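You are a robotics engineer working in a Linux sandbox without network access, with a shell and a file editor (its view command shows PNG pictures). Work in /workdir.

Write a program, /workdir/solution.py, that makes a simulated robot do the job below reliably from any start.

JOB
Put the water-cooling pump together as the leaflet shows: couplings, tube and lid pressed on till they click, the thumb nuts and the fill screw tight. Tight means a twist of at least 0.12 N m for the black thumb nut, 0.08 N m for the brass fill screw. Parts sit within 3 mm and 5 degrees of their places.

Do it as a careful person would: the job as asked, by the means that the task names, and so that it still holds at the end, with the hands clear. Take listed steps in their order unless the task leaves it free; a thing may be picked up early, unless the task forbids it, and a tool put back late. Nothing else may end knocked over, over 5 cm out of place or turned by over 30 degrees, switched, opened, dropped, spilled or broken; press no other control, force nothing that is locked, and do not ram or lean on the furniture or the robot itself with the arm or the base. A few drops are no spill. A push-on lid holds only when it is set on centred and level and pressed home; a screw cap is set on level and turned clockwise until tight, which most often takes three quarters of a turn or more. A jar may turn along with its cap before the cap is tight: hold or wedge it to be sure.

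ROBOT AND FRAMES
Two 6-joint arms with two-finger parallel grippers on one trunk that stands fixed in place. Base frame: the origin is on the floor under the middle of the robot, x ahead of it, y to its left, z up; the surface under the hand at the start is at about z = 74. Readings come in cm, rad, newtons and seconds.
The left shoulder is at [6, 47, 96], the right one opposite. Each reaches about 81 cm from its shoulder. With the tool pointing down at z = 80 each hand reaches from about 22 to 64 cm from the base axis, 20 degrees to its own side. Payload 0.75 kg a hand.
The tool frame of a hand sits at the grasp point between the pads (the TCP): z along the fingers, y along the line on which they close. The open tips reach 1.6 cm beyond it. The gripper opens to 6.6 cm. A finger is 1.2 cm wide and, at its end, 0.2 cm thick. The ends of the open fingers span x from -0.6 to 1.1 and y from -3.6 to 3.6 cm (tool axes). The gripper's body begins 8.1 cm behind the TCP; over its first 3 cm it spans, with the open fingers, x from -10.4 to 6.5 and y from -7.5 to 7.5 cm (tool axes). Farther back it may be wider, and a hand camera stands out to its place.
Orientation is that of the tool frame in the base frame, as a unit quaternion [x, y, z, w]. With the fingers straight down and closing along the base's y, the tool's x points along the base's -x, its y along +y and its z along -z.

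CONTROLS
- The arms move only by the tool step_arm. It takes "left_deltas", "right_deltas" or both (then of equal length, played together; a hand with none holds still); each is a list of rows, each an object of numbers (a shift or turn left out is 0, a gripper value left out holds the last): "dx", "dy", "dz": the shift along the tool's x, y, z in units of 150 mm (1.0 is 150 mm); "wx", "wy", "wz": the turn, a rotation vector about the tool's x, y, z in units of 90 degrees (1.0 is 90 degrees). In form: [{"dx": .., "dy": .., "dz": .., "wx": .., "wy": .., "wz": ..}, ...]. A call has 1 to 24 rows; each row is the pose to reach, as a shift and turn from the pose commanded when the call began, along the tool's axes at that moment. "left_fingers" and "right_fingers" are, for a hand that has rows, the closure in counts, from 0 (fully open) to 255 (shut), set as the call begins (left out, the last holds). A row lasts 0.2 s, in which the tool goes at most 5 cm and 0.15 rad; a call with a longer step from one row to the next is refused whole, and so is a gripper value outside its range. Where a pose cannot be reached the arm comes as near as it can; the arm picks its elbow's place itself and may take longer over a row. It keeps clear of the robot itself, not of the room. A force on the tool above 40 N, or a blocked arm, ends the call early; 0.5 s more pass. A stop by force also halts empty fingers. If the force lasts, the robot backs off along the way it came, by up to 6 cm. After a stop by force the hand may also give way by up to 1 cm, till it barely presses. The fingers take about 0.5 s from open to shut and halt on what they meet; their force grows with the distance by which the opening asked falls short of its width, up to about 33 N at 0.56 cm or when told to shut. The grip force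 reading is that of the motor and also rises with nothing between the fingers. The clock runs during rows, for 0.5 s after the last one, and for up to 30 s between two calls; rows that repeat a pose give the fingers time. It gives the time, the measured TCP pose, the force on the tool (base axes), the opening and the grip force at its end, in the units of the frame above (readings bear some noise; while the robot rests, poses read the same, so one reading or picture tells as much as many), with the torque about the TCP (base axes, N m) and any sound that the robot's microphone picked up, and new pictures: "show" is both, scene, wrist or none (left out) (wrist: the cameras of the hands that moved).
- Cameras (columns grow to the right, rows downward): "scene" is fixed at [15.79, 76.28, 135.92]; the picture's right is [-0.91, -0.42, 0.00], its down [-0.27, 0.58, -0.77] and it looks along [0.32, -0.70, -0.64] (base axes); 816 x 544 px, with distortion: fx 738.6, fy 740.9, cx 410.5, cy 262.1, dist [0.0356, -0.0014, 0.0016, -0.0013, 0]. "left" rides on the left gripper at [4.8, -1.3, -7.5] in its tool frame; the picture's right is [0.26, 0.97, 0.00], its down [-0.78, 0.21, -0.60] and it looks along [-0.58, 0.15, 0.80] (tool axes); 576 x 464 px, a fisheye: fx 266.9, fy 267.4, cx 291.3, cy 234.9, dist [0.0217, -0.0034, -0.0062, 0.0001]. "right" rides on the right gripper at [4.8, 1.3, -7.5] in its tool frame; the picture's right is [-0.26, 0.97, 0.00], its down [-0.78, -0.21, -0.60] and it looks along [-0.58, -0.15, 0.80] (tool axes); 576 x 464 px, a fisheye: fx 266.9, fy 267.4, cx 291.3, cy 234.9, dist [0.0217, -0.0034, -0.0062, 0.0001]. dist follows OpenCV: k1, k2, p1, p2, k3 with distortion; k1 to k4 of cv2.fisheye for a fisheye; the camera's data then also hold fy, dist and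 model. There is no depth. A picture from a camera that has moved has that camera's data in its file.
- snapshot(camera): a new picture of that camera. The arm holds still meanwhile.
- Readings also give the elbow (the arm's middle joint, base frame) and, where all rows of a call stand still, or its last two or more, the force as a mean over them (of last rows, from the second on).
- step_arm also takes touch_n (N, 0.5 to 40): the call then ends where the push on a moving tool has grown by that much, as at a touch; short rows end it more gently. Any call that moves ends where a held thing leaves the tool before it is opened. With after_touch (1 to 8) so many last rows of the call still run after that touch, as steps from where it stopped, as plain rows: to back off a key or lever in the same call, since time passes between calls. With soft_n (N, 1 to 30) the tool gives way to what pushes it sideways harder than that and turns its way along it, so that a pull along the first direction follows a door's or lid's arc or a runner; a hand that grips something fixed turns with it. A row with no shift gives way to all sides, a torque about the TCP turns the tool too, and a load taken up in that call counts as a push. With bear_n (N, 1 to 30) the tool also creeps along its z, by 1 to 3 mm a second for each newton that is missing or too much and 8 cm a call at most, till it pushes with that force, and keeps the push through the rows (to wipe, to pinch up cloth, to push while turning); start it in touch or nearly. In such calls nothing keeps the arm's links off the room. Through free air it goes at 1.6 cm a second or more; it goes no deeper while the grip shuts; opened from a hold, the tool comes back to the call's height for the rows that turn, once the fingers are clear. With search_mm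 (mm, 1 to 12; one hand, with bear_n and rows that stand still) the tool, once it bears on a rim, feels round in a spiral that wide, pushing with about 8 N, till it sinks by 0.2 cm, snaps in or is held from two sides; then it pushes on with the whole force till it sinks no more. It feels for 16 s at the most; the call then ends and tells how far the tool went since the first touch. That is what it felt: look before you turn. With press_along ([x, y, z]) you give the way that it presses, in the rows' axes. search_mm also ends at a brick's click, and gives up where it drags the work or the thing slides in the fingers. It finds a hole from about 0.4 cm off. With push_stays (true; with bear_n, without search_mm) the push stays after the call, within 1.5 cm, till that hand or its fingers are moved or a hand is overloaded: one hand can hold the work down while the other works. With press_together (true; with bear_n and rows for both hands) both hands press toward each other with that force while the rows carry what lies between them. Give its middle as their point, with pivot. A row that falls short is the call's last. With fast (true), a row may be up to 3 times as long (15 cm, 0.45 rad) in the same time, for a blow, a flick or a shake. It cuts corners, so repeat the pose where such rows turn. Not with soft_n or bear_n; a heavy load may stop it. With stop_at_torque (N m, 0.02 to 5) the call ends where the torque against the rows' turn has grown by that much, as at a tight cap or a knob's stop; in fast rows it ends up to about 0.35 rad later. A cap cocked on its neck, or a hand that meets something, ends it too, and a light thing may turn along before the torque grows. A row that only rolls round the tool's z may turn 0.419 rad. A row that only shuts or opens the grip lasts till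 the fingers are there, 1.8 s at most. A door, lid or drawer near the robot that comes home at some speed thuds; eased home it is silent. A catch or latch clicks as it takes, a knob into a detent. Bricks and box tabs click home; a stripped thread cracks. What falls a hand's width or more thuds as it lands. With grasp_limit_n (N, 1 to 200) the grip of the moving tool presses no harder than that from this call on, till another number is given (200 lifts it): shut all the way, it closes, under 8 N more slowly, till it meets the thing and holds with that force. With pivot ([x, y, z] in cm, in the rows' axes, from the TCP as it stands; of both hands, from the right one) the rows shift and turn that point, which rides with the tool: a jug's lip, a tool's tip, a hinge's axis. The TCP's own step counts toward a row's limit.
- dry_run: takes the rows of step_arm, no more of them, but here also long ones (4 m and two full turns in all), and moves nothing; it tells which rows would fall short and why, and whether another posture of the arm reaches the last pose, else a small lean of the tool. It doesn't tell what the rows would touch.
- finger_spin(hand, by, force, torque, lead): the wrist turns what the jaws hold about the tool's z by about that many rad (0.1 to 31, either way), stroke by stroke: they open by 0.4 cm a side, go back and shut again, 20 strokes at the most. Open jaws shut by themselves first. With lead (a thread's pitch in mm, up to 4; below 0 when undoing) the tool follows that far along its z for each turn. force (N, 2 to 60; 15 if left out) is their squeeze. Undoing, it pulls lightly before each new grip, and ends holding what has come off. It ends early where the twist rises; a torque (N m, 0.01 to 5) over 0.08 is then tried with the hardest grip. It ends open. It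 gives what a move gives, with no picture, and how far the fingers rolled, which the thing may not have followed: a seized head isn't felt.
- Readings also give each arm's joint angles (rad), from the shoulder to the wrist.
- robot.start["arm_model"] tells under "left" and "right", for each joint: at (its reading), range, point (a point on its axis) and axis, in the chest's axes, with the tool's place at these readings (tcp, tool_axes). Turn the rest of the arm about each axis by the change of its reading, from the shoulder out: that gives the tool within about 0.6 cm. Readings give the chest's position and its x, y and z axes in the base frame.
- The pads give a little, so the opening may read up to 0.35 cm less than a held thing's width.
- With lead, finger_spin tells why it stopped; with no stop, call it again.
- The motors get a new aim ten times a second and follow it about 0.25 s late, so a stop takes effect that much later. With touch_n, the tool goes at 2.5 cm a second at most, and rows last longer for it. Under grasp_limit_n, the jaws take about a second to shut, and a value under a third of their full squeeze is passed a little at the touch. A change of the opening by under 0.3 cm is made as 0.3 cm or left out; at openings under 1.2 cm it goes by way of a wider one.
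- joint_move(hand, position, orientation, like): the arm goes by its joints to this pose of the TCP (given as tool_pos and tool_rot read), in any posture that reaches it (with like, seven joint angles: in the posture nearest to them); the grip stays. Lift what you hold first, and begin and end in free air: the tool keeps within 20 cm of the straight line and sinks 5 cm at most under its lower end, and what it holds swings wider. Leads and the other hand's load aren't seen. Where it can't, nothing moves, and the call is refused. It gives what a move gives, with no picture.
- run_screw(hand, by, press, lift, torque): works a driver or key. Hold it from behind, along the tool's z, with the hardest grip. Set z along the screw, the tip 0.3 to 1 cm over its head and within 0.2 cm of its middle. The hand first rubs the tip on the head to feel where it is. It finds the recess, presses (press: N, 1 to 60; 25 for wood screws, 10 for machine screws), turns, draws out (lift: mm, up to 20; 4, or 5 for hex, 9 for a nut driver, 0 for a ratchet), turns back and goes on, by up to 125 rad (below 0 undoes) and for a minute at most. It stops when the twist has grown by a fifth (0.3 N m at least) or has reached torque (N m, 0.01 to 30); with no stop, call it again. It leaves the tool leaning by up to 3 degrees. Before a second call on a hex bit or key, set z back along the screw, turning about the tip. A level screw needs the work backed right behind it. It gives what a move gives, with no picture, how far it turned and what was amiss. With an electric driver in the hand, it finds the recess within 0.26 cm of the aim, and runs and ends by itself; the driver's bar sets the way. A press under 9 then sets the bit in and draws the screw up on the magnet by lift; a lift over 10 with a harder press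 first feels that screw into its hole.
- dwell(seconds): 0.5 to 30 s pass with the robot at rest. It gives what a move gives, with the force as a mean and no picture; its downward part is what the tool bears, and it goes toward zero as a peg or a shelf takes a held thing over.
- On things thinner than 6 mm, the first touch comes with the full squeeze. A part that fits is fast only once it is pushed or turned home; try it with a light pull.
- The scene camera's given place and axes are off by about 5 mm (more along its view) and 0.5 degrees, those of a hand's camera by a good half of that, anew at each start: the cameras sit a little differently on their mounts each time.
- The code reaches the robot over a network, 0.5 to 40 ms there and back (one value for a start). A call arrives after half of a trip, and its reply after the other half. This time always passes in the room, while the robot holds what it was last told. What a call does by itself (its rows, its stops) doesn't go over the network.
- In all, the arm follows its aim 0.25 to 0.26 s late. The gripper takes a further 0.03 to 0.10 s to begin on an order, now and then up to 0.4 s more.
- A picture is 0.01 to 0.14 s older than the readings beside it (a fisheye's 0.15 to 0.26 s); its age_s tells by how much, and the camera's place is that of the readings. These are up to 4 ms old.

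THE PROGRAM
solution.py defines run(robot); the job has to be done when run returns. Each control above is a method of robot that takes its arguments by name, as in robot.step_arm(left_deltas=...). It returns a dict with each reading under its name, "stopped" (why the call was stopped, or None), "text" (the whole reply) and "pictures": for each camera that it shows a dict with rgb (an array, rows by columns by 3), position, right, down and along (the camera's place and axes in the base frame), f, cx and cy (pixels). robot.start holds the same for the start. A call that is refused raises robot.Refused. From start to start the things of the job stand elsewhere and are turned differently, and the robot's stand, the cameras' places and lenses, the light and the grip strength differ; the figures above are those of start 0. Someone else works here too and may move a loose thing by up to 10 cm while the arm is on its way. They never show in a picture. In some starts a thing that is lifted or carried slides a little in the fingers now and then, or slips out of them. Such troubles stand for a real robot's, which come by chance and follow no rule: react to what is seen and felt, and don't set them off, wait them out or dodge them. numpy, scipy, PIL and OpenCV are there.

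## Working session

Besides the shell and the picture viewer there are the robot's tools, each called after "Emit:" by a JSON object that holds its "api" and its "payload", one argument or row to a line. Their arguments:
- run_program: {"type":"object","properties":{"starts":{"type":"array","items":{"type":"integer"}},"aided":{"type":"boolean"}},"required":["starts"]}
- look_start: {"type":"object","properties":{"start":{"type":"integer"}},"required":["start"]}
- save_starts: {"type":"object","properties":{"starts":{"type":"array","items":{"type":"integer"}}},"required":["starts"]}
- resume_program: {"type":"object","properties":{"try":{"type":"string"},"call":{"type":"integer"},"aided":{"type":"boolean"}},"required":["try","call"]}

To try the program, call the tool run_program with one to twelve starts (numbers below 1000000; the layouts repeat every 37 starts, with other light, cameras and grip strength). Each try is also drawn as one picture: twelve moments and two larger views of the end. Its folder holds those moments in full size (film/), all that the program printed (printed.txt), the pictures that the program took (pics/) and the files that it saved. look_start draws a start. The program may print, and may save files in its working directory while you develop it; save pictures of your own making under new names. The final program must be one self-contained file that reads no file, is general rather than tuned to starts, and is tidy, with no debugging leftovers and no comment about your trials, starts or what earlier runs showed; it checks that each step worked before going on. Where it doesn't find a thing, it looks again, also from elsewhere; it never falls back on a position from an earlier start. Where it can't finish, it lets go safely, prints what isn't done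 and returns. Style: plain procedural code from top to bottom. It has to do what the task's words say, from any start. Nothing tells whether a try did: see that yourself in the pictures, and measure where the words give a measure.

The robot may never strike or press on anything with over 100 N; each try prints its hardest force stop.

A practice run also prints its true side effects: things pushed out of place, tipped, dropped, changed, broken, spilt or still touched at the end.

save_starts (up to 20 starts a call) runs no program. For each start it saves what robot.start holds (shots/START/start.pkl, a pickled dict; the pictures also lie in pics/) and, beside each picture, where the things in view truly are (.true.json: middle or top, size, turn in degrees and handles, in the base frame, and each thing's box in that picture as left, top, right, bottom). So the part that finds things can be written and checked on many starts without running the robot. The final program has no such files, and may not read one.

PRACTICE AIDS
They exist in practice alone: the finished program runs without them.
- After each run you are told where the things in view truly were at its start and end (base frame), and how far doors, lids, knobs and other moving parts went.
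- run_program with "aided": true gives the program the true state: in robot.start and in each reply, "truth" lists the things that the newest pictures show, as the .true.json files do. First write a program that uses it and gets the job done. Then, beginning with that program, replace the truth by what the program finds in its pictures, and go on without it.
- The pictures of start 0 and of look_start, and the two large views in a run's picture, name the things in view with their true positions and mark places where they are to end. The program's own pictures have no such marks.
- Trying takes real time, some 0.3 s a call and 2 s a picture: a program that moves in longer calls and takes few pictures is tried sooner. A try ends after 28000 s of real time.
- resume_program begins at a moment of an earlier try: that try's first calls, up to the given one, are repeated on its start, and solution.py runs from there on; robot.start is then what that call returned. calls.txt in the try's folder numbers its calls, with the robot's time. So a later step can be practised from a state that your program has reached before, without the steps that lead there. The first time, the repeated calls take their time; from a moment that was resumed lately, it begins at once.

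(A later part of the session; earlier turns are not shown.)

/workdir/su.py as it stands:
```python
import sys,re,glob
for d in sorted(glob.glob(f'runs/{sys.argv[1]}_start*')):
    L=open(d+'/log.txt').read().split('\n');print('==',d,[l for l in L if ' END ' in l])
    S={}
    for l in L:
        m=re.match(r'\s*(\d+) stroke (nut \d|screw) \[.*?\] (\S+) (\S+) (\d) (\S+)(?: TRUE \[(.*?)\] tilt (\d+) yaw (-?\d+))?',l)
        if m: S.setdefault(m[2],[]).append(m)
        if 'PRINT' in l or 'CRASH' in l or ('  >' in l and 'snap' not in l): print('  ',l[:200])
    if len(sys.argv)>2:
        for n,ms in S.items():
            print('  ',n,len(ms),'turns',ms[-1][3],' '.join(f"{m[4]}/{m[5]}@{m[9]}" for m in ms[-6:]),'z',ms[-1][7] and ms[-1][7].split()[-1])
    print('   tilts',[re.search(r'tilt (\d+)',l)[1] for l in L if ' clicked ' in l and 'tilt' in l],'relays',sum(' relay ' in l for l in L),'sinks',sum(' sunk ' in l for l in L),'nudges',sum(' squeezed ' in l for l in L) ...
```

Emit:
{"api": "run_program", "payload": {
  "starts": [25,20,8,12,27,16,1,10],
  "aided": true
}}

```text
start 25: the program ran to its end; ended at 2324 s after 1372 calls; force stops 0; side effects: none; picture: runs/049_start25/film.png
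truly, at the start (base frame, cm): pump body middle [51.6, 4.5, 77.4], turned 30.0 degrees; orange impeller middle [44.8, 19.3, 75.1], turned -175.0 degrees; red seal ring middle [32.1, 28.6, 75.5], turned -70.0 degrees; white pump top middle [48.6, 30.3, 75.6], turned -141.0 degrees; blue strainer middle [47.8, -22.7, 76.8], turned -126.0 degrees; black thumb nut middle [58.9, -18.2, 74.7], turned -107.0 degrees; black thumb nut middle [30.9, -33.4, 74.7], turned 16.0 degrees; black thumb nut middle [35.4, -29.9, 74.7], turned 37.0 degrees; black thumb nut middle [34.0, -19.3, 74.7], turned -122.0 degrees; chrome hose coupling middle [34.4, -6.2, 74.9], turned 36.0 degrees; chrome hose coupling middle [65.7, -7.4, 74.9], turned -57.0 degrees; clear reservoir tube middle [54.0, -10.8, 76.3], turned 41.0 degrees; black reservoir lid middle [48.6, -30.7, 75.0], turned 39.0 degrees; brass fill screw middle [32.9, 3.6, 75.0], turned 68.0 degrees; fitting holder middle [41.6, -18.0, 74.7], turned -90.0 degrees; key switch middle [43.5, -46.9, 75.5], turned -90.0 degrees
truly, at the end (base frame, cm): pump body middle [36.3, 11.1, 77.4], turned 15.0 degrees; white pump top middle [36.3, 11.0, 79.6], turned 15.0 degrees; black thumb nut middle [29.9, 11.3, 80.9], turned 81.0 degrees; black thumb nut middle [42.7, 10.8, 80.9], turned -135.0 degrees; black thumb nut middle [30.9, 7.7, 80.9], turned -127.0 degrees; black thumb nut middle [41.7, 14.5, 80.9], turned 71.0 degrees; chrome hose coupling middle [38.8, 13.3, 81.1], turned -39.0 degrees; chrome hose coupling middle [39.6, 10.4, 81.1], turned -163.0 degrees; clear reservoir tube middle [34.6, 10.6, 84.7], turned -148.0 degrees; black reservoir lid middle [34.6, 10.6, 89.5], turned 70.0 degrees; brass fill screw middle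 [34.6, 10.6, 90.8], turned 68.0 degrees; key switch middle [39.7, -46.9, 75.5], turned -90.0 degrees; key switch middle [39.7, -50.5, 75.5], turned -90.0 degrees; seal holder middle [32.1, 28.6, 74.9], turned -70.0 degrees; key switch middle [39.7, -54.1, 75.5], turned -90.0 degrees; key switch middle [43.5, -46.9, 75.5], turned -90.0 degrees
13 mounted; 1 mishaps

start 20: the program ran to its end; ended at 1333 s after 527 calls; force stops 0; side effects: none; picture: runs/049_start20/film.png
truly, at the start (base frame, cm): pump body middle [43.9, 14.7, 77.4], turned -70.0 degrees; orange impeller middle [24.2, 15.3, 75.1], turned 40.0 degrees; red seal ring middle [38.5, 31.2, 75.5], turned -77.0 degrees; white pump top middle [52.4, 36.9, 75.6], turned -173.0 degrees; blue strainer middle [45.3, -25.0, 76.8], turned 149.0 degrees; black thumb nut middle [47.1, -1.5, 74.7], turned 172.0 degrees; black thumb nut middle [34.5, 7.5, 74.7], turned -80.0 degrees; black thumb nut middle [42.9, -17.5, 74.7], turned -39.0 degrees; black thumb nut middle [34.1, 11.9, 74.7], turned 135.0 degrees; chrome hose coupling middle [27.1, 7.6, 74.9], turned 91.0 degrees; chrome hose coupling middle [48.1, -12.1, 74.9], turned 88.0 degrees; clear reservoir tube middle [22.0, -22.2, 76.3], turned 179.0 degrees; black reservoir lid middle [61.3, -11.2, 75.0], turned 85.0 degrees; brass fill screw middle [23.3, -3.7, 75.0], turned -47.0 degrees; seal holder middle [38.5, 31.2, 74.9], turned -77.0 degrees; fitting holder middle [36.6, -13.0, 74.7], turned -90.0 degrees
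truly, at the end (base frame, cm): pump body middle [43.9, 14.7, 77.4], turned -70.0 degrees; orange impeller middle [43.3, 16.4, 77.9], turned -5.0 degrees; red seal ring middle [39.4, 30.3, 75.4], turned -107.0 degrees; white pump top middle [52.4, 36.9, 75.6], turned -173.0 degrees; blue strainer middle [45.3, -25.0, 76.8], turned 149.0 degrees; black thumb nut middle [47.1, -1.5, 74.7], turned 172.0 degrees; black thumb nut middle [34.5, 7.5, 74.7], turned -80.0 degrees; black thumb nut middle [42.9, -17.5, 74.7], turned -39.0 degrees; black thumb nut middle [34.1, 11.9, 74.7], turned 135.0 degrees; chrome hose coupling middle [27.1, 7.6, 74.9], turned 91.0 degrees; chrome hose coupling middle [48.1, -12.1, 74.9], turned 88.0 degrees; clear reservoir tube middle [22.0, -22.2, 76.3], turned 179.0 degrees; black reservoir lid middle [61.3, -11.2, 75.0], turned 85.0 degrees; brass fill screw middle [23.3, -3.7, 75.0], turned -47.0 degrees; key switch middle [34.7, -41.9, 75.5], turned -90.0 degrees; key switch middle [34.7, -45.5, 75.5], turned -90.0 degrees
1 mounted; 8 mishaps

start 8: the program ran to its end; ended at 2706 s after 1793 calls; force stops 0; side effects: none; picture: runs/049_start8/film.png
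truly, at the start (base frame, cm): pump body middle [47.0, 1.3, 77.4], turned -179.0 degrees; orange impeller middle [43.3, -9.7, 75.1], turned -146.0 degrees; red seal ring middle [29.1, 12.7, 75.5], turned -100.0 degrees; white pump top middle [41.7, 19.3, 75.6], turned -83.0 degrees; blue strainer middle [41.8, -15.9, 76.8], turned -37.0 degrees; black thumb nut middle [26.3, -25.7, 74.7], turned -77.0 degrees; black thumb nut middle [25.7, -36.0, 74.7], turned 31.0 degrees; black thumb nut middle [56.0, -20.5, 74.7], turned -80.0 degrees; black thumb nut middle [23.3, -7.9, 74.7], turned 179.0 degrees; chrome hose coupling middle [56.0, -15.4, 74.9], turned 95.0 degrees; chrome hose coupling middle [27.9, -19.5, 74.9], turned -176.0 degrees; clear reservoir tube middle [32.0, -2.9, 76.3], turned -22.0 degrees; black reservoir lid middle [45.4, -27.8, 75.0], turned -87.0 degrees; brass fill screw middle [50.9, -23.8, 75.0], turned 113.0 degrees; fitting holder middle [36.6, -28.0, 74.7], turned -90.0 degrees; seal holder middle [29.1, 12.7, 74.9], turned -100.0 degrees
truly, at the end (base frame, cm): pump body middle [32.0, -5.5, 77.4], turned 140.0 degrees; white pump top middle [32.1, -5.5, 79.6], turned 140.0 degrees; blue strainer middle [33.5, -6.6, 83.0], turned 47.0 degrees; black thumb nut middle [26.1, -3.1, 80.9], turned 106.0 degrees; black thumb nut middle [37.9, -7.9, 80.9], turned -50.0 degrees; black thumb nut middle [28.5, -0.2, 80.9], turned 102.0 degrees; black thumb nut middle [35.5, -10.9, 80.9], turned -2.0 degrees; chrome hose coupling middle [28.8, -4.7, 81.1], turned -83.0 degrees; chrome hose coupling middle [30.7, -2.4, 81.1], turned 4.0 degrees; clear reservoir tube middle [33.4, -6.7, 84.7], turned -159.0 degrees; black reservoir lid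 middle [33.4, -6.7, 89.5], turned -65.0 degrees; brass fill screw middle [33.4, -6.7, 90.8], turned 3.0 degrees; key switch middle [34.7, -56.9, 75.5], turned -90.0 degrees; key switch middle [38.5, -56.9, 75.5], turned -90.0 degrees; fitting holder middle [36.6, -28.0, 74.7], turned -90.0 degrees; key switch middle [34.7, -60.5, 75.5], turned -90.0 degrees
13 mounted; 5 mishaps

start 12: the program ran to its end; ended at 2052 s after 1228 calls; force stops 0; side effects: none; picture: runs/049_start12/film.png
truly, at the start (base frame, cm): pump body middle [46.6, 9.5, 77.4], turned -90.0 degrees; orange impeller middle [30.3, 19.7, 75.1], turned -99.0 degrees; red seal ring middle [34.6, 32.2, 75.5], turned -99.0 degrees; white pump top middle [48.8, 27.5, 75.6], turned 80.0 degrees; blue strainer middle [44.2, -4.2, 76.8], turned 142.0 degrees; black thumb nut middle [33.5, -25.9, 74.7], turned 70.0 degrees; black thumb nut middle [58.0, -16.4, 74.7], turned 1.0 degrees; black thumb nut middle [54.8, 1.2, 74.7], turned -123.0 degrees; black thumb nut middle [48.8, -3.0, 74.7], turned 68.0 degrees; chrome hose coupling middle [38.2, 24.1, 74.9], turned 4.0 degrees; chrome hose coupling middle [27.0, -9.0, 74.9], turned -33.0 degrees; clear reservoir tube middle [40.5, -25.8, 76.3], turned 162.0 degrees; black reservoir lid middle [50.3, -16.3, 75.0], turned -103.0 degrees; brass fill screw middle [35.3, 11.7, 75.0], turned -48.0 degrees; seal holder middle [34.6, 32.2, 74.9], turned -99.0 degrees; fitting holder middle [35.1, -3.4, 74.7], turned -108.0 degrees
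truly, at the end (base frame, cm): pump body middle [39.7, 14.2, 77.4], turned -26.0 degrees; white pump top middle [39.7, 14.2, 79.6], turned -26.0 degrees; black thumb nut middle [46.0, 13.3, 80.9], turned -82.0 degrees; black thumb nut middle [44.4, 9.8, 80.9], turned -156.0 degrees; black thumb nut middle [35.1, 18.6, 80.9], turned 81.0 degrees; black thumb nut middle [33.4, 15.1, 80.9], turned -22.0 degrees; chrome hose coupling middle [41.8, 11.6, 81.2], turned -179.0 degrees; chrome hose coupling middle [43.1, 14.3, 81.1], turned -73.0 degrees; clear reservoir tube middle [38.1, 15.0, 84.7], turned -162.0 degrees; black reservoir lid middle [38.1, 15.0, 89.5], turned -23.0 degrees; brass fill screw middle [38.1, 15.0, 90.8], turned 161.0 degrees; key switch middle [39.7, -41.9, 75.5], turned -90.0 degrees; key switch middle [39.7, -45.5, 75.5], turned -90.0 degrees; key switch middle [39.7, -49.1, 75.5], turned -90.0 degrees; seal holder middle [34.6, 32.2, 74.9], turned -99.0 degrees; key switch middle [43.5, -41.9, 75.5], turned -90.0 degrees
13 mounted; 0 mishaps

start 27: the program ran to its end; ended at 1911 s after 1175 calls; force stops 0; side effects: none; picture: runs/049_start27/film.png
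truly, at the start (base frame, cm): pump body middle [43.3, -3.3, 77.4], turned -96.0 degrees; orange impeller middle [31.1, 6.0, 75.1], turned -113.0 degrees; red seal ring middle [30.7, 19.1, 75.5], turned -91.0 degrees; white pump top middle [43.2, 18.8, 75.6], turned -125.0 degrees; blue strainer middle [32.6, -44.0, 76.8], turned 39.0 degrees; black thumb nut middle [55.5, -33.8, 74.7], turned 35.0 degrees; black thumb nut middle [48.7, -31.2, 74.7], turned -98.0 degrees; black thumb nut middle [31.6, -1.7, 74.7], turned 123.0 degrees; black thumb nut middle [51.3, -25.7, 74.7], turned 119.0 degrees; chrome hose coupling middle [45.7, -18.2, 74.9], turned -139.0 degrees; chrome hose coupling middle [25.0, 9.5, 74.9], turned -20.0 degrees; clear reservoir tube middle [27.0, -26.1, 76.3], turned -109.0 degrees; black reservoir lid middle [27.3, -12.6, 75.0], turned 153.0 degrees; brass fill screw middle [24.6, -35.2, 75.0], turned -45.0 degrees; seal holder middle [30.7, 19.1, 74.9], turned -91.0 degrees; fitting holder middle [36.6, -28.0, 74.7], turned -90.0 degrees
truly, at the end (base frame, cm): pump body middle [30.2, -6.8, 77.4], turned -47.0 degrees; white pump top middle [30.2, -6.8, 79.6], turned -47.0 degrees; blue strainer middle [28.9, -5.5, 83.0], turned 1.0 degrees; black thumb nut middle [33.0, -12.5, 80.9], turned -151.0 degrees; black thumb nut middle [24.6, -3.6, 80.9], turned 133.0 degrees; black thumb nut middle [35.7, -9.9, 80.9], turned -58.0 degrees; black thumb nut middle [27.4, -1.0, 80.9], turned -55.0 degrees; chrome hose coupling middle [31.2, -10.0, 81.1], turned -29.0 degrees; chrome hose coupling middle [33.3, -8.0, 81.1], turned -88.0 degrees; clear reservoir tube middle [29.0, -5.5, 84.7], turned -146.0 degrees; black reservoir lid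 middle [29.0, -5.5, 89.5], turned 29.0 degrees; brass fill screw middle [29.0, -5.5, 90.8], turned -142.0 degrees; key switch middle [34.7, -56.9, 75.5], turned -90.0 degrees; key switch middle [38.5, -56.9, 75.5], turned -90.0 degrees; fitting holder middle [36.6, -28.0, 74.7], turned -90.0 degrees; key switch middle [34.7, -60.5, 75.5], turned -90.0 degrees
13 mounted; 0 mishaps

start 16: the program ran to its end; ended at 2023 s after 1239 calls; force stops 0; side effects: none; picture: runs/049_start16/film.png
truly, at the start (base frame, cm): pump body middle [50.4, -0.5, 77.4], turned 25.0 degrees; orange impeller middle [58.4, 22.8, 75.1], turned -113.0 degrees; red seal ring middle [26.5, 20.8, 75.5], turned -87.0 degrees; white pump top middle [43.7, 17.1, 75.6], turned -166.0 degrees; blue strainer middle [23.9, -0.7, 76.8], turned -19.0 degrees; black thumb nut middle [26.0, -18.9, 74.7], turned -70.0 degrees; black thumb nut middle [48.3, -11.2, 74.7], turned -148.0 degrees; black thumb nut middle [24.0, -31.5, 74.7], turned -145.0 degrees; black thumb nut middle [29.2, -23.8, 74.7], turned 104.0 degrees; chrome hose coupling middle [45.0, -29.6, 74.9], turned -31.0 degrees; chrome hose coupling middle [33.7, -9.7, 74.9], turned -159.0 degrees; clear reservoir tube middle [33.2, 0.0, 76.3], turned 66.0 degrees; black reservoir lid middle [48.0, -18.2, 75.0], turned -178.0 degrees; brass fill screw middle [56.0, -29.2, 75.0], turned -162.0 degrees; fitting holder middle [36.6, -23.0, 74.7], turned -90.0 degrees; seal holder middle [26.5, 20.8, 74.9], turned -87.0 degrees
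truly, at the end (base frame, cm): pump body middle [35.3, -6.9, 77.4], turned 39.0 degrees; white pump top middle [35.3, -7.0, 79.6], turned 39.0 degrees; blue strainer middle [33.9, -8.1, 83.0], turned 6.0 degrees; black thumb nut middle [29.3, -9.4, 80.9], turned 95.0 degrees; black thumb nut middle [41.2, -4.5, 80.9], turned 39.0 degrees; black thumb nut middle [31.8, -12.3, 80.9], turned 58.0 degrees; black thumb nut middle [38.8, -1.6, 80.9], turned -67.0 degrees; chrome hose coupling middle [38.6, -6.2, 81.1], turned -36.0 degrees; chrome hose coupling middle [36.7, -3.9, 81.1], turned 95.0 degrees; clear reservoir tube middle [33.9, -8.1, 84.7], turned -51.0 degrees; black reservoir lid middle [33.9, -8.1, 89.5], turned -149.0 degrees; brass fill screw middle [33.9, -8.1, 90.8], turned 99.0 degrees; key switch middle [34.7, -51.9, 75.5], turned -90.0 degrees; key switch middle [38.5, -51.9, 75.5], turned -90.0 degrees; key switch middle [34.7, -55.5, 75.5], turned -90.0 degrees; key switch middle [38.5, -55.5, 75.5], turned -90.0 degrees
13 mounted; 1 mishaps

start 1: the program ran to its end; ended at 1808 s after 1097 calls; force stops 0; side effects: none; picture: runs/049_start1/film.png
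truly, at the start (base frame, cm): pump body middle [48.4, 28.3, 77.4], turned -179.0 degrees; orange impeller middle [35.1, 31.7, 75.1], turned -27.0 degrees; red seal ring middle [41.8, 40.8, 75.5], turned -67.0 degrees; white pump top middle [54.3, 14.8, 75.6], turned 82.0 degrees; blue strainer middle [51.7, 0.0, 76.8], turned 97.0 degrees; black thumb nut middle [43.2, 14.8, 74.7], turned 101.0 degrees; black thumb nut middle [37.4, 4.8, 74.7], turned 18.0 degrees; black thumb nut middle [34.7, -3.8, 74.7], turned 9.0 degrees; black thumb nut middle [36.0, 11.7, 74.7], turned 30.0 degrees; chrome hose coupling middle [57.0, -20.9, 74.9], turned 179.0 degrees; chrome hose coupling middle [33.5, -12.0, 74.9], turned -74.0 degrees; clear reservoir tube middle [63.0, 0.1, 76.3], turned -37.0 degrees; black reservoir lid middle [59.5, -12.0, 75.0], turned -35.0 degrees; brass fill screw middle [43.6, 5.8, 75.0], turned 44.0 degrees; seal holder middle [41.8, 40.8, 74.9], turned -67.0 degrees; fitting holder middle [46.6, -8.0, 74.7], turned -90.0 degrees
truly, at the end (base frame, cm): pump body middle [48.1, 30.0, 77.4], turned -173.0 degrees; white pump top middle [48.1, 30.0, 79.6], turned -173.0 degrees; blue strainer middle [49.9, 30.2, 83.0], turned -15.0 degrees; black thumb nut middle [54.4, 28.9, 80.9], turned -50.0 degrees; black thumb nut middle [42.3, 27.4, 80.9], turned -168.0 degrees; black thumb nut middle [53.9, 32.7, 80.9], turned -142.0 degrees; black thumb nut middle [41.8, 31.1, 80.9], turned -141.0 degrees; chrome hose coupling middle [45.4, 28.1, 81.1], turned -53.0 degrees; chrome hose coupling middle [45.0, 31.1, 81.1], turned -74.0 degrees; clear reservoir tube middle [49.9, 30.2, 84.7], turned -45.0 degrees; black reservoir lid middle [49.9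, 30.2, 89.5], turned -132.0 degrees; brass fill screw middle [49.9, 30.2, 90.8], turned -70.0 degrees; seal holder middle [41.8, 40.8, 74.9], turned -67.0 degrees; key switch middle [44.7, -44.1, 75.5], turned -90.0 degrees; key switch middle [44.7, -40.5, 75.5], turned -90.0 degrees; key switch middle [44.7, -36.9, 75.5], turned -90.0 degrees
13 mounted; 0 mishaps

start 10: the program ran to its end; ended at 2057 s after 1275 calls; force stops 0; side effects: none; picture: runs/049_start10/film.png
truly, at the start (base frame, cm): pump body middle [47.5, 9.1, 77.4], turned -92.0 degrees; orange impeller middle [28.9, -10.1, 75.1], turned -68.0 degrees; red seal ring middle [35.8, 30.7, 75.5], turned -78.0 degrees; white pump top middle [50.6, 33.7, 75.6], turned 117.0 degrees; blue strainer middle [36.4, -5.4, 76.8], turned -77.0 degrees; black thumb nut middle [30.4, -19.8, 74.7], turned -68.0 degrees; black thumb nut middle [39.5, -0.7, 74.7], turned -113.0 degrees; black thumb nut middle [52.5, -13.1, 74.7], turned 86.0 degrees; black thumb nut middle [31.2, -3.8, 74.7], turned -132.0 degrees; chrome hose coupling middle [36.4, 10.5, 74.9], turned 131.0 degrees; chrome hose coupling middle [32.7, 15.6, 74.9], turned -160.0 degrees; clear reservoir tube middle [63.7, -18.8, 76.3], turned -79.0 degrees; black reservoir lid middle [53.7, -22.1, 75.0], turned 51.0 degrees; brass fill screw middle [54.8, -4.6, 75.0], turned -42.0 degrees; seal holder middle [35.8, 30.7, 74.9], turned -78.0 degrees; key bar case middle [46.6, -65.5, 75.8], turned -90.0 degrees
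truly, at the end (base frame, cm): pump body middle [32.4, 12.7, 77.4], turned -115.0 degrees; white pump top middle [32.4, 12.8, 79.6], turned -115.0 degrees; blue strainer middle [33.2, 14.4, 83.0], turned -130.0 degrees; black thumb nut middle [36.7, 17.5, 80.9], turned 104.0 degrees; black thumb nut middle [31.6, 6.4, 80.9], turned 35.0 degrees; black thumb nut middle [28.1, 8.0, 80.9], turned -97.0 degrees; black thumb nut middle [33.3, 19.1, 80.9], turned 57.0 degrees; chrome hose coupling middle [32.5, 9.4, 81.2], turned -129.0 degrees; chrome hose coupling middle [29.8, 10.7, 81.1], turned 96.0 degrees; clear reservoir tube middle [33.2, 14.4, 84.7], turned 164.0 degrees; black reservoir lid middle [33.2, 14.4, 89.5], turned 91.0 degrees; brass fill screw middle [33.2, 14.4, 90.8], turned -173.0 degrees; key switch middle [39.7, -41.9, 75.5], turned -90.0 degrees; key switch middle [39.7, -45.5, 75.5], turned -90.0 degrees; key switch middle [39.7, -49.1, 75.5], turned -90.0 degrees; key switch middle [43.5, -41.9, 75.5], turned -90.0 degrees
13 mounted; 0 mishaps
```

```bash
cd /workdir; python3 su.py 049; awk '$1>95' runs/049_start20/log.txt | cut -c1-170 | head -70
```

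```text
== runs/049_start1 ['1097 END t 1807.5 cpu 63.38']
   1097 PRINT The pump is assembled.
   tilts ['1', '1', '0', '0'] relays 6 sinks 13 nudges 0
== runs/049_start10 ['1275 END t 2057.5 cpu 65.1']
   1275 PRINT The pump is assembled.
   tilts ['1', '0', '0', '0'] relays 11 sinks 13 nudges 0
== runs/049_start12 ['1228 END t 2051.9 cpu 66.66']
   1228 PRINT The pump is assembled.
   tilts ['1', '2', '0', '0'] relays 10 sinks 13 nudges 0
== runs/049_start16 ['1239 END t 2023.0 cpu 62.38']
    125 PRINT impeller: the impeller is not where it was
   1239 PRINT The pump is assembled.
   tilts ['1', '0', '0', '0'] relays 7 sinks 15 nudges 0
== runs/049_start20 [' 527 END t 1332.5 cpu 187.98']
     87   > ['stopped in row 5 (left hand): the held thing left the tool; the commanded pose is now the measured one']
     87 PRINT ring: stopped in row 5 (left hand): the held thing left the tool; the commanded pose is now the measured one
    110   > ['stopped in row 5 (left hand): the held thing left the tool; the commanded pose is now the measured one']
    110 PRINT ring: stopped in row 5 (left hand): the held thing left the tool; the commanded pose is now the measured one
    184 PRINT ring: the ring is nowhere to be seen
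    252 PRINT ring: the ring is nowhere to be seen
    320 PRINT ring: the ring is nowhere to be seen
    387 PRINT ring: the ring is nowhere to be seen
    455 PRINT ring: the ring is nowhere to be seen
    523 PRINT ring: the ring is nowhere to be seen
    527 PRINT Not done: ring, top, nut 1, nut 2, nut 3, nut 4, coupling 1, coupling 2, strainer, tube, lid, screw
   tilts [] relays 0 sinks 1 nudges 0
== runs/049_start25 ['1372 END t 2323.8 cpu 75.55']
     51 PRINT impeller: the screw is not where it was
   1372 PRINT The pump is assembled.
   tilts ['2', '1', '0', '0'] relays 15 sinks 13 nudges 0
== runs/049_start27 ['1175 END t 1910.5 cpu 65.61']
   1175 PRINT The pump is assembled.
   tilts ['0', '1', '0', '0'] relays 9 sinks 14 nudges 0
== runs/049_start8 ['1793 END t 2706.5 cpu 88.6']
    577 PRINT nut 2: the nut 2 does not get tight
    585 PRINT nut 2: the nut 2 is not where it was
    719   > ['stopped in row 1 (right hand): the held thing left the tool; the commanded pose is now the measured one']
    719 PRINT nut 2: stopped in row 1 (right hand): the held thing left the tool; the commanded pose is now the measured one
    929 PRINT nut 2: the nut 2 does not get tight
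    936 PRINT nut 2: the nut 2 is not where it was
   1242   > ["right hand out of reach, approached as far as the arm can: row 2 (row 2: the arm would meet the robot's body; short by 0.8 cm and 0.017 rad)"]
   1475   > ["right hand out of reach, approached as far as the arm can: row 1 (row 1: the arm would meet the robot's body; short by 0.4 cm and 0.0 rad)"]
   1793 PRINT The pump is assembled.
   tilts ['1', '1', '0', '0'] relays 11 sinks 15 nudges 0
  99 bring ring left [38.26 28.91 77.01]
 102 check ring 1.0 263 [ 0.03  0.04 -0.02  0.   -0.   -0.01]
 106 took ring 0.34 0.35
 108 grip ring 0.93 [ 0.06  0.06 -0.03 -0.02 -0.   -0.04] 0.34
 110   > ['stopped in row 5 (left hand): the held thing left the tool; the commanded pose is now the measured one']
 110 PRINT ring: stopped in row 5 (left hand): the held thing left the tool; the commanded pose is now the measured one
 112 ===== ring t 240.5 cpu 31.94
 135 seen ring 0.0 [39.72 30.84 74.19] [-0. -0.  1.]
 135 seen ring 0.0 [39.68 30.76 74.19] [ 0.  0. -1.]
 135 seen ring 0.96 [39.55 30.82 75.32] [ 0.07 -0.29  0.95]
 135 seen ring 0.96 [39.55 30.83 75.39] [ 0.07 -0.3   0.95]
 135 seen ring 0.96 [39.55 30.82 75.32] [ 0.07 -0.29  0.95]
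 135 seen ring 0.96 [39.55 30.83 75.38] [ 0.07 -0.29  0.95]
 135 seen ring 0.96 [39.55 30.83 75.39] [ 0.07 -0.29  0.95]
 135 seen ring 0.96 [39.55 30.82 75.32] [-0.07  0.29 -0.95]
 135 seen ring 0.96 [39.54 30.83 75.39] [-0.08  0.3  -0.95]
 135 seen ring 0.96 [39.55 30.83 75.39] [-0.07  0.29 -0.95]
 135 seen ring 0.96 [39.54 30.83 75.4 ] [-0.07  0.29 -0.95]
 135 seen ring 0.96 [39.54 30.82 75.39] [-0.07  0.29 -0.95]
 135 seen ring 0.24 [43.26 16.7  78.5 ] [-0.  0.  1.]
 153 seen ring 0.0 [39.58 30.93 74.19] [-0. -0.  1.]
 153 seen ring 0.0 [39.57 30.88 74.19] [ 0.  0. -1.]
 153 seen ring 0.95 [39.54 30.83 75.41] [ 0.07 -0.28  0.96]
 153 seen ring 0.95 [39.54 30.84 75.41] [ 0.07 -0.28  0.96]
 153 seen ring 0.95 [39.54 30.84 75.42] [ 0.07 -0.28  0.96]
 153 seen ring 0.95 [39.54 30.83 75.43] [ 0.07 -0.28  0.96]
 153 seen ring 0.95 [39.54 30.83 75.42] [ 0.07 -0.28  0.96]
 153 seen ring 0.95 [39.54 30.84 75.41] [-0.07  0.28 -0.96]
 153 seen ring 0.95 [39.54 30.84 75.41] [-0.07  0.28 -0.96]
 153 seen ring 0.95 [39.54 30.84 75.41] [-0.07  0.28 -0.96]
 153 seen ring 0.95 [39.54 30.83 75.42] [-0.07  0.28 -0.96]
 153 seen ring 0.95 [39.54 30.83 75.42] [-0.07  0.28 -0.96]
 153 seen ring 0.95 [39.54 30.83 75.41] [-0.07  0.28 -0.96]
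 153 seen ring 0.22 [43.67 16.92 78.5 ] [-0.  0.  1.]
 184 seen ring 0.0 [39.58 30.93 74.19] [-0. -0.  1.]
 184 seen ring 0.0 [39.57 30.88 74.19] [ 0.  0. -1.]
 184 seen ring 0.95 [39.54 30.83 75.41] [ 0.07 -0.28  0.96]
 184 seen ring 0.95 [39.54 30.84 75.41] [ 0.07 -0.28  0.96]
 184 seen ring 0.95 [39.54 30.84 75.42] [ 0.07 -0.28  0.96]
 184 seen ring 0.95 [39.54 30.83 75.43] [ 0.07 -0.28  0.96]
 184 seen ring 0.95 [39.54 30.83 75.42] [ 0.07 -0.28  0.96]
 184 seen ring 0.95 [39.54 30.84 75.41] [-0.07  0.28 -0.96]
 184 seen ring 0.95 [39.54 30.84 75.41] [-0.07  0.28 -0.96]
 184 seen ring 0.95 [39.54 30.84 75.41] [-0.07  0.28 -0.96]
 184 seen ring 0.95 [39.54 30.83 75.42] [-0.07  0.28 -0.96]
 184 seen ring 0.95 [39.54 30.83 75.42] [-0.07  0.28 -0.96]
 184 seen ring 0.95 [39.54 30.83 75.41] [-0.07  0.28 -0.96]
 184 seen ring 0.23 [43.3  17.23 78.5 ] [-0.  0.  1.]
 184 PRINT ring: the ring is nowhere to be seen
 186 ===== ring t 441.5 cpu 69.32
 203 seen ring 0.95 [39.52 30.85 75.36] [ 0.07 -0.29  0.95]
 203 seen ring 0.94 [39.52 30.85 75.37] [ 0.07 -0.3   0.95]
 203 seen ring 0.94 [39.52 30.85 75.37] [ 0.07 -0.29  0.95]
 203 seen ring 0.95 [39.52 30.85 75.37] [-0.07  0.29 -0.95]
 203 seen ring 0.95 [39.52 30.85 75.37] [-0.07  0.29 -0.95]
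 203 seen ring 0.94 [39.52 30.85 75.36] [-0.07  0.3  -0.95]
 203 seen ring 0.94 [39.52 30.85 75.36] [-0.07  0.29 -0.95]
 203 seen ring 0.2 [43.65 16.89 78.5 ] [-0.  0.  1.]
 221 seen ring 0.93 [39.52 30.84 75.43] [ 0.07 -0.28  0.96]
 221 seen ring 0.93 [39.52 30.84 75.43] [ 0.07 -0.28  0.96]
 221 seen ring 0.93 [39.52 30.84 75.43] [ 0.07 -0.28  0.96]
 221 seen ring 0.93 [39.52 30.84 75.43] [ 0.07 -0.28  0.96]
 221 seen ring 0.93 [39.52 30.84 75.44] [ 0.07 -0.28  0.96]
 221 seen ring 0.93 [39.52 30.84 75.43] [ 0.07 -0.28  0.96]
 221 seen ring 0.93 [39.52 30.84 75.43] [-0.07  0.29 -0.96]
 221 seen ring 0.93 [39.52 30.84 75.43] [-0.07  0.28 -0.96]
 221 seen ring 0.93 [39.52 30.84 75.43] [-0.07  0.28 -0.96]
 221 seen ring 0.93 [39.52 30.84 75.43] [-0.07  0.28 -0.96]
 221 seen ring 0.93 [39.52 30.84 75.44] [-0.07  0.28 -0.96]
 221 seen ring 0.21 [43.64 16.91 78.5 ] [-0.  0.  1.]
```

```bash
cd /workdir; awk '$1>335 && $1<760' runs/049_start8/log.txt | grep -v " pump 0\." | cut -c1-190 | head -120
```

```text
 340 stroke nut 1 [-0.  0.  0.] 6.25 0.54 3 1.48 
 347 stroke nut 1 [-0. -0.  0.] 6.28 0.19 4 1.48 
 350 ===== nut 2 t 639.8 cpu 48.31
 351 bring nut 2 right [ 25.57 -36.21  76.  ]
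 356 check nut 2 1.0 60 [ 0.02  0.05 -0.01 -0.   -0.   -0.  ]
 361 took nut 2 1.48 1.55
 363 grip nut 2 0.8 [ 0.08 -0.02 -0.05  0.    0.02  0.  ] 1.48
 369 grip nut 2 0.8 [ 0.08 -0.02 -0.06 -0.    0.    0.  ] 1.48
 373 grip nut 2 0.84 [ 0.09 -0.02 -0.08  0.    0.    0.  ] 1.48
 373 lined nut 2 [-0.1   0.09  0.86] TRUE [-0.19 -0.    0.76] tilt 1 yaw -294 ERR [-0.12 -0.04 -0.1 ] right
 377 grip nut 2 0.84 [ 0.09 -0.02 -0.07 -0.    0.01  0.  ] 1.48
 377 lined nut 2 [ 0.04 -0.04  1.06] TRUE [-0.01 -0.12  0.96] tilt 1 yaw -294 ERR [-0.09 -0.   -0.1 ] right
 378 sunk nut 2 [ 0.02 -0.21  0.75] 
 380 pulled [-0.01 -0.05  0.23] [-0.7  0.  -1.4]
 381 threaded nut 2 [ 0.07 -0.36  0.74] True 
 383 released nut 2 [ 0. -0.  0.] 
 577 PRINT nut 2: the nut 2 does not get tight
 579 ===== nut 2 t 893.5 cpu 52.86
 580 bring nut 2 right [37.79 -6.47 82.67]
 585 check nut 2 0.27 57 [-0.42  0.39 -0.   -0.   -0.    0.  ]
 585 PRINT nut 2: the nut 2 is not where it was
 587 ===== nut 2 t 908.6 cpu 53.08
 595 seen nut 2 0.83 [41.83  1.93 74.78] [-0.51 -0.86 -0.  ]
 595 seen nut 2 0.83 [41.83  1.92 74.78] [0.51 0.86 0.  ]
 595 seen nut 2 0.7 [41.9   1.94 74.7 ] [ 0. -0.  1.]
 595 seen nut 2 0.7 [41.9   1.94 74.7 ] [-0.  0. -1.]
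 595 seen nut 2 0.62 [41.73  1.73 74.78] [-0.87  0.49 -0.  ]
 595 seen nut 2 0.61 [41.72  1.73 74.78] [ 0.87 -0.49  0.  ]
 596 relay nut 2 left [41.55  1.45 75.93] 0 0 [40.45 20.42 74.78]
 603 check nut 2 0.88 66 [-0.07 -0.06  0.09  0.03 -0.02  0.01]
 609 took nut 2 1.48 1.5
 611 grip nut 2 0.95 [ 0.03  0.01 -0.14  0.    0.04  0.  ] 1.48
 614 grip nut 2 0.94 [ 0.03  0.01 -0.14  0.    0.04 -0.  ] 1.48
 616 down nut 2 [ 0.01 -0.06  0.17 -0.    0.   -0.  ]
 623 check nut 2 0.84 68 [ 0.12 -0.15  0.01 -0.02 -0.03 -0.  ]
 624 relay nut 2 left [41.93 19.07 75.57] -34 0 [47. -8. 74.]
 627 check nut 2 0.88 64 [ 0.01 -0.    0.02 -0.01 -0.02 -0.  ]
 632 took nut 2 1.48 1.55
 634 grip nut 2 0.82 [-0.13  0.01  0.05 -0.   -0.03 -0.  ] 1.48
 638 grip nut 2 0.8 [-0.11  0.   -0.04 -0.   -0.03 -0.01] 1.48
 640 down nut 2 [ 0.13 -0.09  0.23 -0.   -0.    0.  ]
 647 check nut 2 0.88 77 [ 0.01 -0.02  0.16 -0.   -0.   -0.13]
 648 bring nut 2 right [47.28 -7.97 76.16]
 654 check nut 2 0.99 46 [-0.12 -0.06 -0.02  0.   -0.    0.01]
 661 took nut 2 1.44 1.55
 663 grip nut 2 0.86 [-0.12 -0.01 -0.13  0.   -0.02 -0.01] 1.44
 668 grip nut 2 0.88 [-0.11 -0.01 -0.13  0.   -0.01 -0.01] 1.44
 672 grip nut 2 0.79 [-0.11 -0.01 -0.13  0.   -0.01 -0.01] 1.44
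 672 lined nut 2 [-0.1  -0.32  1.06] TRUE [-0.13 -0.31  0.96] tilt 179 yaw -235 ERR [ 0.   -0.03 -0.1 ] right
 676 grip nut 2 0.83 [-0.12 -0.01 -0.11  0.   -0.   -0.01] 1.44
 676 lined nut 2 [0.04 0.03 1.01] TRUE [0.03 0.01 0.86] tilt 179 yaw -235 ERR [-0.02  0.   -0.15] right
 677 sunk nut 2 [ 0.   -0.11  0.75] 
 679 pulled [-0.03 -0.    0.18] [ 3.8  5.9 -1.4]
 680 threaded nut 2 [-0.07 -0.04  0.73] True 
 682 released nut 2 [0. 0. 0.] 
 719   > ['stopped in row 1 (right hand): the held thing left the tool; the commanded pose is now the measured one']
 719 PRINT nut 2: stopped in row 1 (right hand): the held thing left the tool; the commanded pose is now the measured one
 722 ===== nut 2 t 1118.2 cpu 56.61
```

```bash
cd /workdir; awk '$1>676 && $1<1010' runs/049_start8/log.txt | grep -v " pump 0\." | cut -c1-190 | head -70; for f in runs/04[789]_start*/log.txt; do grep -E -A2 " sunk (nut|screw)" $f | grep -v "^--" | sed -E 's/TRUE.*//' | tr -s ' ' | paste - - - | sed -E "s/^/${f:5:11}/; s/ [0-9]+ pulled/ P/; s/ [0-9]+ threaded [a-z]+( [0-9])?/ T/" | cut -c1-150; done
```

```text
 677 sunk nut 2 [ 0.   -0.11  0.75] 
 679 pulled [-0.03 -0.    0.18] [ 3.8  5.9 -1.4]
 680 threaded nut 2 [-0.07 -0.04  0.73] True 
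 682 released nut 2 [0. 0. 0.] 
 719   > ['stopped in row 1 (right hand): the held thing left the tool; the commanded pose is now the measured one']
 719 PRINT nut 2: stopped in row 1 (right hand): the held thing left the tool; the commanded pose is now the measured one
 722 ===== nut 2 t 1118.2 cpu 56.61
 929 PRINT nut 2: the nut 2 does not get tight
 931 ===== nut 2 t 1334.1 cpu 60.63
 932 bring nut 2 right [37.73 -6.36 82.68]
 936 check nut 2 0.23 46 [ 0.13 -0.71 -0.01  0.    0.    0.  ]
 936 PRINT nut 2: the nut 2 is not where it was
 938 ===== nut 2 t 1346.5 cpu 60.86
 946 seen nut 2 0.86 [45.02 -2.8  74.78] [-0.49  0.87 -0.  ]
 946 seen nut 2 0.84 [45.03 -2.79 74.78] [ 0.5  -0.86  0.  ]
 946 seen nut 2 0.62 [45.08 -2.71 74.78] [-0.87 -0.5  -0.  ]
 946 seen nut 2 0.61 [44.79 -2.91 74.7 ] [ 0. -0. -1.]
 946 seen nut 2 0.6 [45.05 -2.72 74.78] [0.87 0.5  0.  ]
 946 seen nut 2 0.53 [45.02 -2.75 74.7 ] [ 0. -0.  1.]
 947 relay nut 2 left [44.46 -1.8  75.54] -34 0 [47. -8. 74.]
 954 check nut 2 0.89 64 [-0.01  0.08  0.02  0.04  0.03  0.03]
 959 took nut 2 1.48 1.55
 961 grip nut 2 0.88 [ 0.04  0.01 -0.02 -0.   -0.06 -0.  ] 1.48
 965 grip nut 2 0.82 [ 0.05 -0.   -0.05 -0.   -0.05 -0.01] 1.48
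 967 down nut 2 [ 0.26 -0.14  0.22 -0.   -0.    0.  ]
 976 check nut 2 0.82 78 [ 0.08 -0.1   0.14 -0.    0.   -0.12]
 977 bring nut 2 right [47.47 -8.1  76.14]
 983 check nut 2 0.98 55 [-0.16  0.03 -0.    0.   -0.    0.  ]
 987 took nut 2 1.48 1.55
 989 rival 0.77 0.9 [ 0.02 -0.02  0.13  0.    0.03  0.  ]
 989 grip nut 2 0.77 [ 0.01 -0.01  0.12  0.    0.   -0.  ] 1.48
 994 grip nut 2 0.84 [ 0.01 -0.    0.1   0.   -0.01 -0.  ] 1.48
 998 grip nut 2 0.94 [ 0.03 -0.    0.08  0.   -0.01 -0.  ] 1.48
 998 lined nut 2 [-0.    0.16  0.84] TRUE [-0.02  0.1   0.66] tilt 1 yaw -175 ERR [-0.06  0.01 -0.18] right
1001 grip nut 2 0.84 [ 0.02 -0.    0.08  0.   -0.01 -0.  ] 1.48
1001 lined nut 2 [ 0.01 -0.09  1.02] TRUE [-0.01 -0.12  0.86] tilt 1 yaw -175 ERR [-0.04  0.   -0.16] right
1003 grip nut 2 0.85 [ 0.02 -0.    0.1   0.   -0.01 -0.  ] 1.48
1003 lined nut 2 [ 0.02 -0.02  1.02] TRUE [-0.01 -0.12  0.86] tilt 1 yaw -175 ERR [-0.1   0.03 -0.16] right
1004 sunk nut 2 [-0.   -0.04  0.58] 
1006 pulled [-0.04 -0.16  0.03] [-0.8 -1.7 -5.8]
1007 threaded nut 2 [-0.1   0.28  0.52] True 
1009 released nut 2 [-0.  0.  0.] 
047_start13 153 sunk nut 1 [0.02 0.01 0.44] 	 P [-0.27 0.03 -0.02] [ 7.7 -3.4 -6.5]	 T [0.08 0.33 0.37] True 
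047_start13 554 sunk screw [-0.05 -0.02 0.87] 	 P [-0.19 -0.01 0.01] [-4.7 2.5 -6.9]	 T [-0.26 0.11 0.78] True 
047_start14 204 sunk nut 1 [-0.1 0.03 0.46] 	 P [-0.09 -0.14 0.14] [ 2.9 5.8 -5.5]	 T [0.13 0.1 0.4 ] True 
047_start14 450 sunk screw [-0.11 -0.01 0.89] 	 P [-0.12 -0.18 0.16] [ 1.8 3.4 -3.2]	 T [-0.03 0.02 0.79] True 
047_start16 238 sunk nut 1 [0. 0.03 0.43] 	 P [-0.04 -0. 0.07] [-1.7 0.2 -5.9]	 T [-0. 0.14 0.38] True 
047_start16 516 sunk screw [0.1 0.01 0.78] 	 P [-0.14 -0.25 0.03] [ -7.5 -11.9 -7.1]	 T [-0.18 -0.03 0.65] True 
047_start17 159 sunk nut 1 [0.1 0.09 0.52] 	 P [ 0.02 -0.13 0.05] [-3. -3.8 -4.6]	 T [ 0.1 -0.03 0.45] True 
047_start17 411 sunk screw [0.06 0.06 0.9 ] 	 P [-0.04 -0.15 0.02] [ 0.7 0.7 -5.4]	 T [0.01 0.03 0.81] True 
048_start13 251 sunk nut 1 [0.08 0.04 0.41] 	 P [-0.21 -0.01 0.03] [ 1.2 -1. -6. ]	 T [0.11 0.21 0.37] True 
048_start13 415 sunk nut 2 [-0.01 0.03 0.57] 	 P [-0.22 -0.03 0.04] [ 3.8 -3.1 -6.5]	 T [-0.2 0.6 0.51] True 
048_start13 546 sunk nut 3 [-0.03 -0.16 0.61] 	 P [ 0.02 -0.09 0.34] [ 6.5 -3.1 -1.6]	 T [-0.08 -0.18 0.63] False 
048_start13 560 sunk nut 3 [-0.08 -0.22 0.78] 	 P [-0.16 0.13 0.05] [ 2.1 -0.9 -5.3]	 T [0.03 0.12 0.61] True 
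048_start13 778 sunk nut 4 [0.07 0.07 0.36] 	 P [-0.08 0.03 0.05] [-0.3 0.8 -7.5]	 T [0.02 0.33 0.3 ] True 
048_start131287 sunk screw [-0.03 -0.15 0.96] 	1289 pulled [-0.42 0.06 0.04] [-4.1 2.8 -7.6]	1290 threaded screw [-0.19 -0.02 0.89] True 
048_start15 433 sunk nut 1 [ 0.07 -0.01 0.58] 	 P [-0.07 -0.05 0.05] [ 1.1 1.3 -3.5]	 T [-0.11 0.51 0.53] True 
048_start15 555 sunk nut 2 [-0.05 -0.07 0.57] 	 P [-0.24 -0.09 0.04] [ 1.8 2. -5.2]	 T [-0.16 0.29 0.5 ] True 
048_start15 690 sunk nut 3 [ 0.04 -0.12 0.64] 	 P [-0.01 -0.02 0.09] [ 5.7 7.9 -5.2]	 T [ 0.06 -0.04 0.57] True 
048_start15 851 sunk nut 4 [-0.03 -0.06 0.61] 	 P [-0.04 0.01 0.02] [ 0.1 1. -8.1]	 T [ 0.03 -0. 0.53] True 
048_start151399 sunk screw [ 0.09 -0.12 0.92] 	1401 pulled [-0.02 -0.01 0.01] [ 0.3 0.5 -7.2]	1402 threaded screw [ 0.1 -0.11 0.8 ] True 
048_start18 247 sunk nut 1 [0.04 0.15 0.6 ] 	 P [-0.14 -0.17 -0.01] [ 5. 5. -3.2]	 T [ 0.3 -0.52 0.49] True 
048_start18 379 sunk nut 2 [-0.04 -0.08 0.52] 	 P [-0.08 -0.1 0. ] [ 2.5 6.2 -2.9]	 T [ 0.07 -0.29 0.45] True 
048_start18 532 sunk nut 3 [-0.02 0.11 0.56] 	 P [-0.17 -0.02 0.03] [ 0. 0.3 -5.2]	 T [-0.13 -0.08 0.49] True 
048_start18 694 sunk nut 4 [-0.04 -0.12 0.47] 	 P [0.12 0.22 0.52] [ 4.1 7.9 -1.8]	 T [-0.06 -0.05 0.6 ] False 
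048_start18 709 sunk nut 4 [-0.03 -0.03 0.44] 	 P [-0.1 -0.08 0.07] [-1.4 -1.7 -5.3]	 T [-0.16 -0.19 0.38] True 
048_start181207 sunk screw [-0.01 0.11 0.85] 	1209 pulled [-0.33 -0.08 -0.01] [-0.5 0.5 -1.6]	1210 threaded screw [-0.14 -0.18 0.75] True 
048_start19 220 sunk nut 1 [-0. -0.02 0.43] 	 P [-0.23 -0.1 0.04] [-2.7 -2. -6.9]	 T [ 0.3 -0.16 0.39] True 
048_start19 347 sunk nut 2 [0.01 0. 0.7 ] 	 P [-0.14 -0.08 0.02] [ 0. 1.1 -4.5]	 T [ 0.14 -0.31 0.64] True 
048_start19 486 sunk nut 3 [-0.03 0.13 0.54] 	 P [-0.12 0.02 0.08] [ 2.4 3.3 -5.6]	 T [-0.02 0.02 0.53] True 
048_start19 623 sunk nut 4 [0.01 0.04 0.73] 	 P [-0.07 -0.06 0.1 ] [ -6. -11.1 -4.7]	 T [-0. -0.04 0.66] True 
048_start191111 sunk screw [0.03 0.05 0.92] 	1113 pulled [-0.39 -0.03 0.02] [-3.8 -5.8 -8.1]	1114 threaded screw [-0.13 -0.43 0.84] True 
049_start10 266 sunk nut 1 [0.06 0.05 0.45] 	 P [-0.05 0.04 0.04] [ 3.2 -4. -3.4]	 T [ 0.31 -0.59 0.39] True 
049_start10 401 sunk nut 2 [-0.03 -0.03 0.46] 	 P [-0.2 0.04 0.03] [ 0. -0.7 -7.1]	 T [ 0.03 -0.2 0.39] True 
049_start10 553 sunk nut 3 [0.09 0.03 0.49] 	 P [-0.13 0.14 0.02] [ 3.6 -7.6 -4.8]	 T [-0. -0.11 0.41] True 
049_start10 702 sunk nut 4 [0.04 0.15 0.43] 	 P [-0.12 0.13 0.03] [ 3.1 -2.3 -6.5]	 T [-0.06 0.04 0.34] True 
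049_start101200 sunk screw [-0.03 0.06 0.83] 	1202 pulled [-0.22 0.09 0.06] [ 0.6 -1.1 -6.9]	1203 threaded screw [-0.05 0.03 0.79] True 
049_start12 225 sunk nut 1 [ 0.05 -0.01 0.42] 	 P [ 0.01 0.21 -0.03] [ 7.7 -6.1 -3.9]	 T [-0.11 0.45 0.35] True 
049_start12 382 sunk nut 2 [ 0.06 -0.09 0.51] 	 P [-0.01 0.19 0.01] [ 4. -4. -5.6]	 T [-0.05 0.11 0.45] True 
049_start12 531 sunk nut 3 [-0.01 -0.03 0.46] 	 P [-0.01 0.02 -0. ] [ 10.6 -10. -5.9]	 T [0.04 0.06 0.41] True 
049_start12 681 sunk nut 4 [ 0.07 -0.01 0.41] 	 P [0. 0. 0.03] [ 1.8 -1.6 -8.3]	 T [ 0.09 -0.01 0.38] True 
049_start121152 sunk screw [ 0.1 -0.02 0.82] 	1154 pulled [-0.11 0.1 0.09] [ 0. -1.9 -4. ]	1155 threaded screw [-0.12 -0.26 0.76] True 
049_start16 331 sunk nut 1 [0.08 0.05 0.54] 	 P [-0.02 -0.01 0. ] [ 0. 1.2 -4.7]	 T [0.03 0.1 0.45] True 
049_start16 468 sunk nut 2 [-0.08 0.01 0.5 ] 	 P [-0.04 -0.05 0.01] [-0.2 0.6 -7.3]	 T [-0.13 -0.06 0.49] True 
049_start16 595 sunk nut 3 [ 0.26 -0.03 0.7 ] 	 P [ 0.01 -0.1 0.02] [ 6.6 10.3 -2.4]	 T [ 0.03 -0.12 0.63] True 
049_start16 793 sunk nut 4 [-0.17 0.07 0.48] 	 P [ 0.09 -0.28 0.1 ] [ 0.9 -1.3 -6.9]	 T [-0.31 -0.18 0.43] True 
049_start161165 sunk screw [ 0.09 -0.03 0.9 ] 	1167 pulled [-0.14 -0.01 0.04] [-6.8 -7.4 -8.4]	1168 threaded screw [-0.03 0.16 0.79] True 
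049_start25 280 sunk nut 1 [ 0.05 -0.07 0.62] 	 P [-0.15 0.16 -0. ] [-1.1 0.9 -5.3]	 T [0.02 0.13 0.54] True 
049_start25 422 sunk nut 2 [-0.04 -0.12 0.58] 	 P [-0.2 0.19 0.04] [-3.4 4.4 -5.8]	 T [-0.18 0.34 0.48] True 
049_start25 575 sunk nut 3 [ 0.08 -0.03 0.7 ] 	 P [-0. 0.18 -0. ] [-0.2 -0.3 -4. ]	 T [0.15 0.14 0.6 ] True 
049_start25 729 sunk nut 4 [-0.01 -0.09 0.56] 	 P [-0. 0.14 0.01] [ 2.8 -3.4 -7.3]	 T [0.08 0.2 0.48] True 
049_start251300 sunk screw [ 0.01 -0.11 0.77] 	1302 pulled [-0.04 0.09 -0. ] [ 2.2 -1.5 -4.3]	1303 threaded screw [-0.01 -0.02 0.71] True 
049_start27 245 sunk nut 1 [0.04 0.14 0.54] 	 P [-0.15 -0.16 0.02] [-0.1 -0.2 -7.1]	 T [ 0.1 -0.11 0.47] True 
049_start27 354 sunk nut 2 [-0.07 -0.03 0.51] 	 P [-0. -0.02 0.02] [-2.8 -1.8 -5. ]	 T [-0.04 -0.11 0.4 ] True 
049_start27 465 sunk nut 3 [0.03 0.07 0.56] 	 P [-0.16 -0.06 0.01] [ 1.7 2.2 -4.7]	 T [-0.07 -0.11 0.51] True 
049_start27 580 sunk nut 4 [ 0.01 -0.01 0.61] 	 P [-0.01 -0.04 0.05] [ 0.6 3.5 -6.9]	 T [-0.02 -0.09 0.52] True 
049_start271099 sunk screw [0.03 0.1 0.96] 	1101 pulled [-0.31 -0.11 0.01] [ 0.1 2.8 -2.7]	1102 threaded screw [-0.05 -0.22 0.88] True sed: -e expression #1, char 16: unknown option to 's'
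sed: -e expression #1, char 16: unknown option to 's'
```

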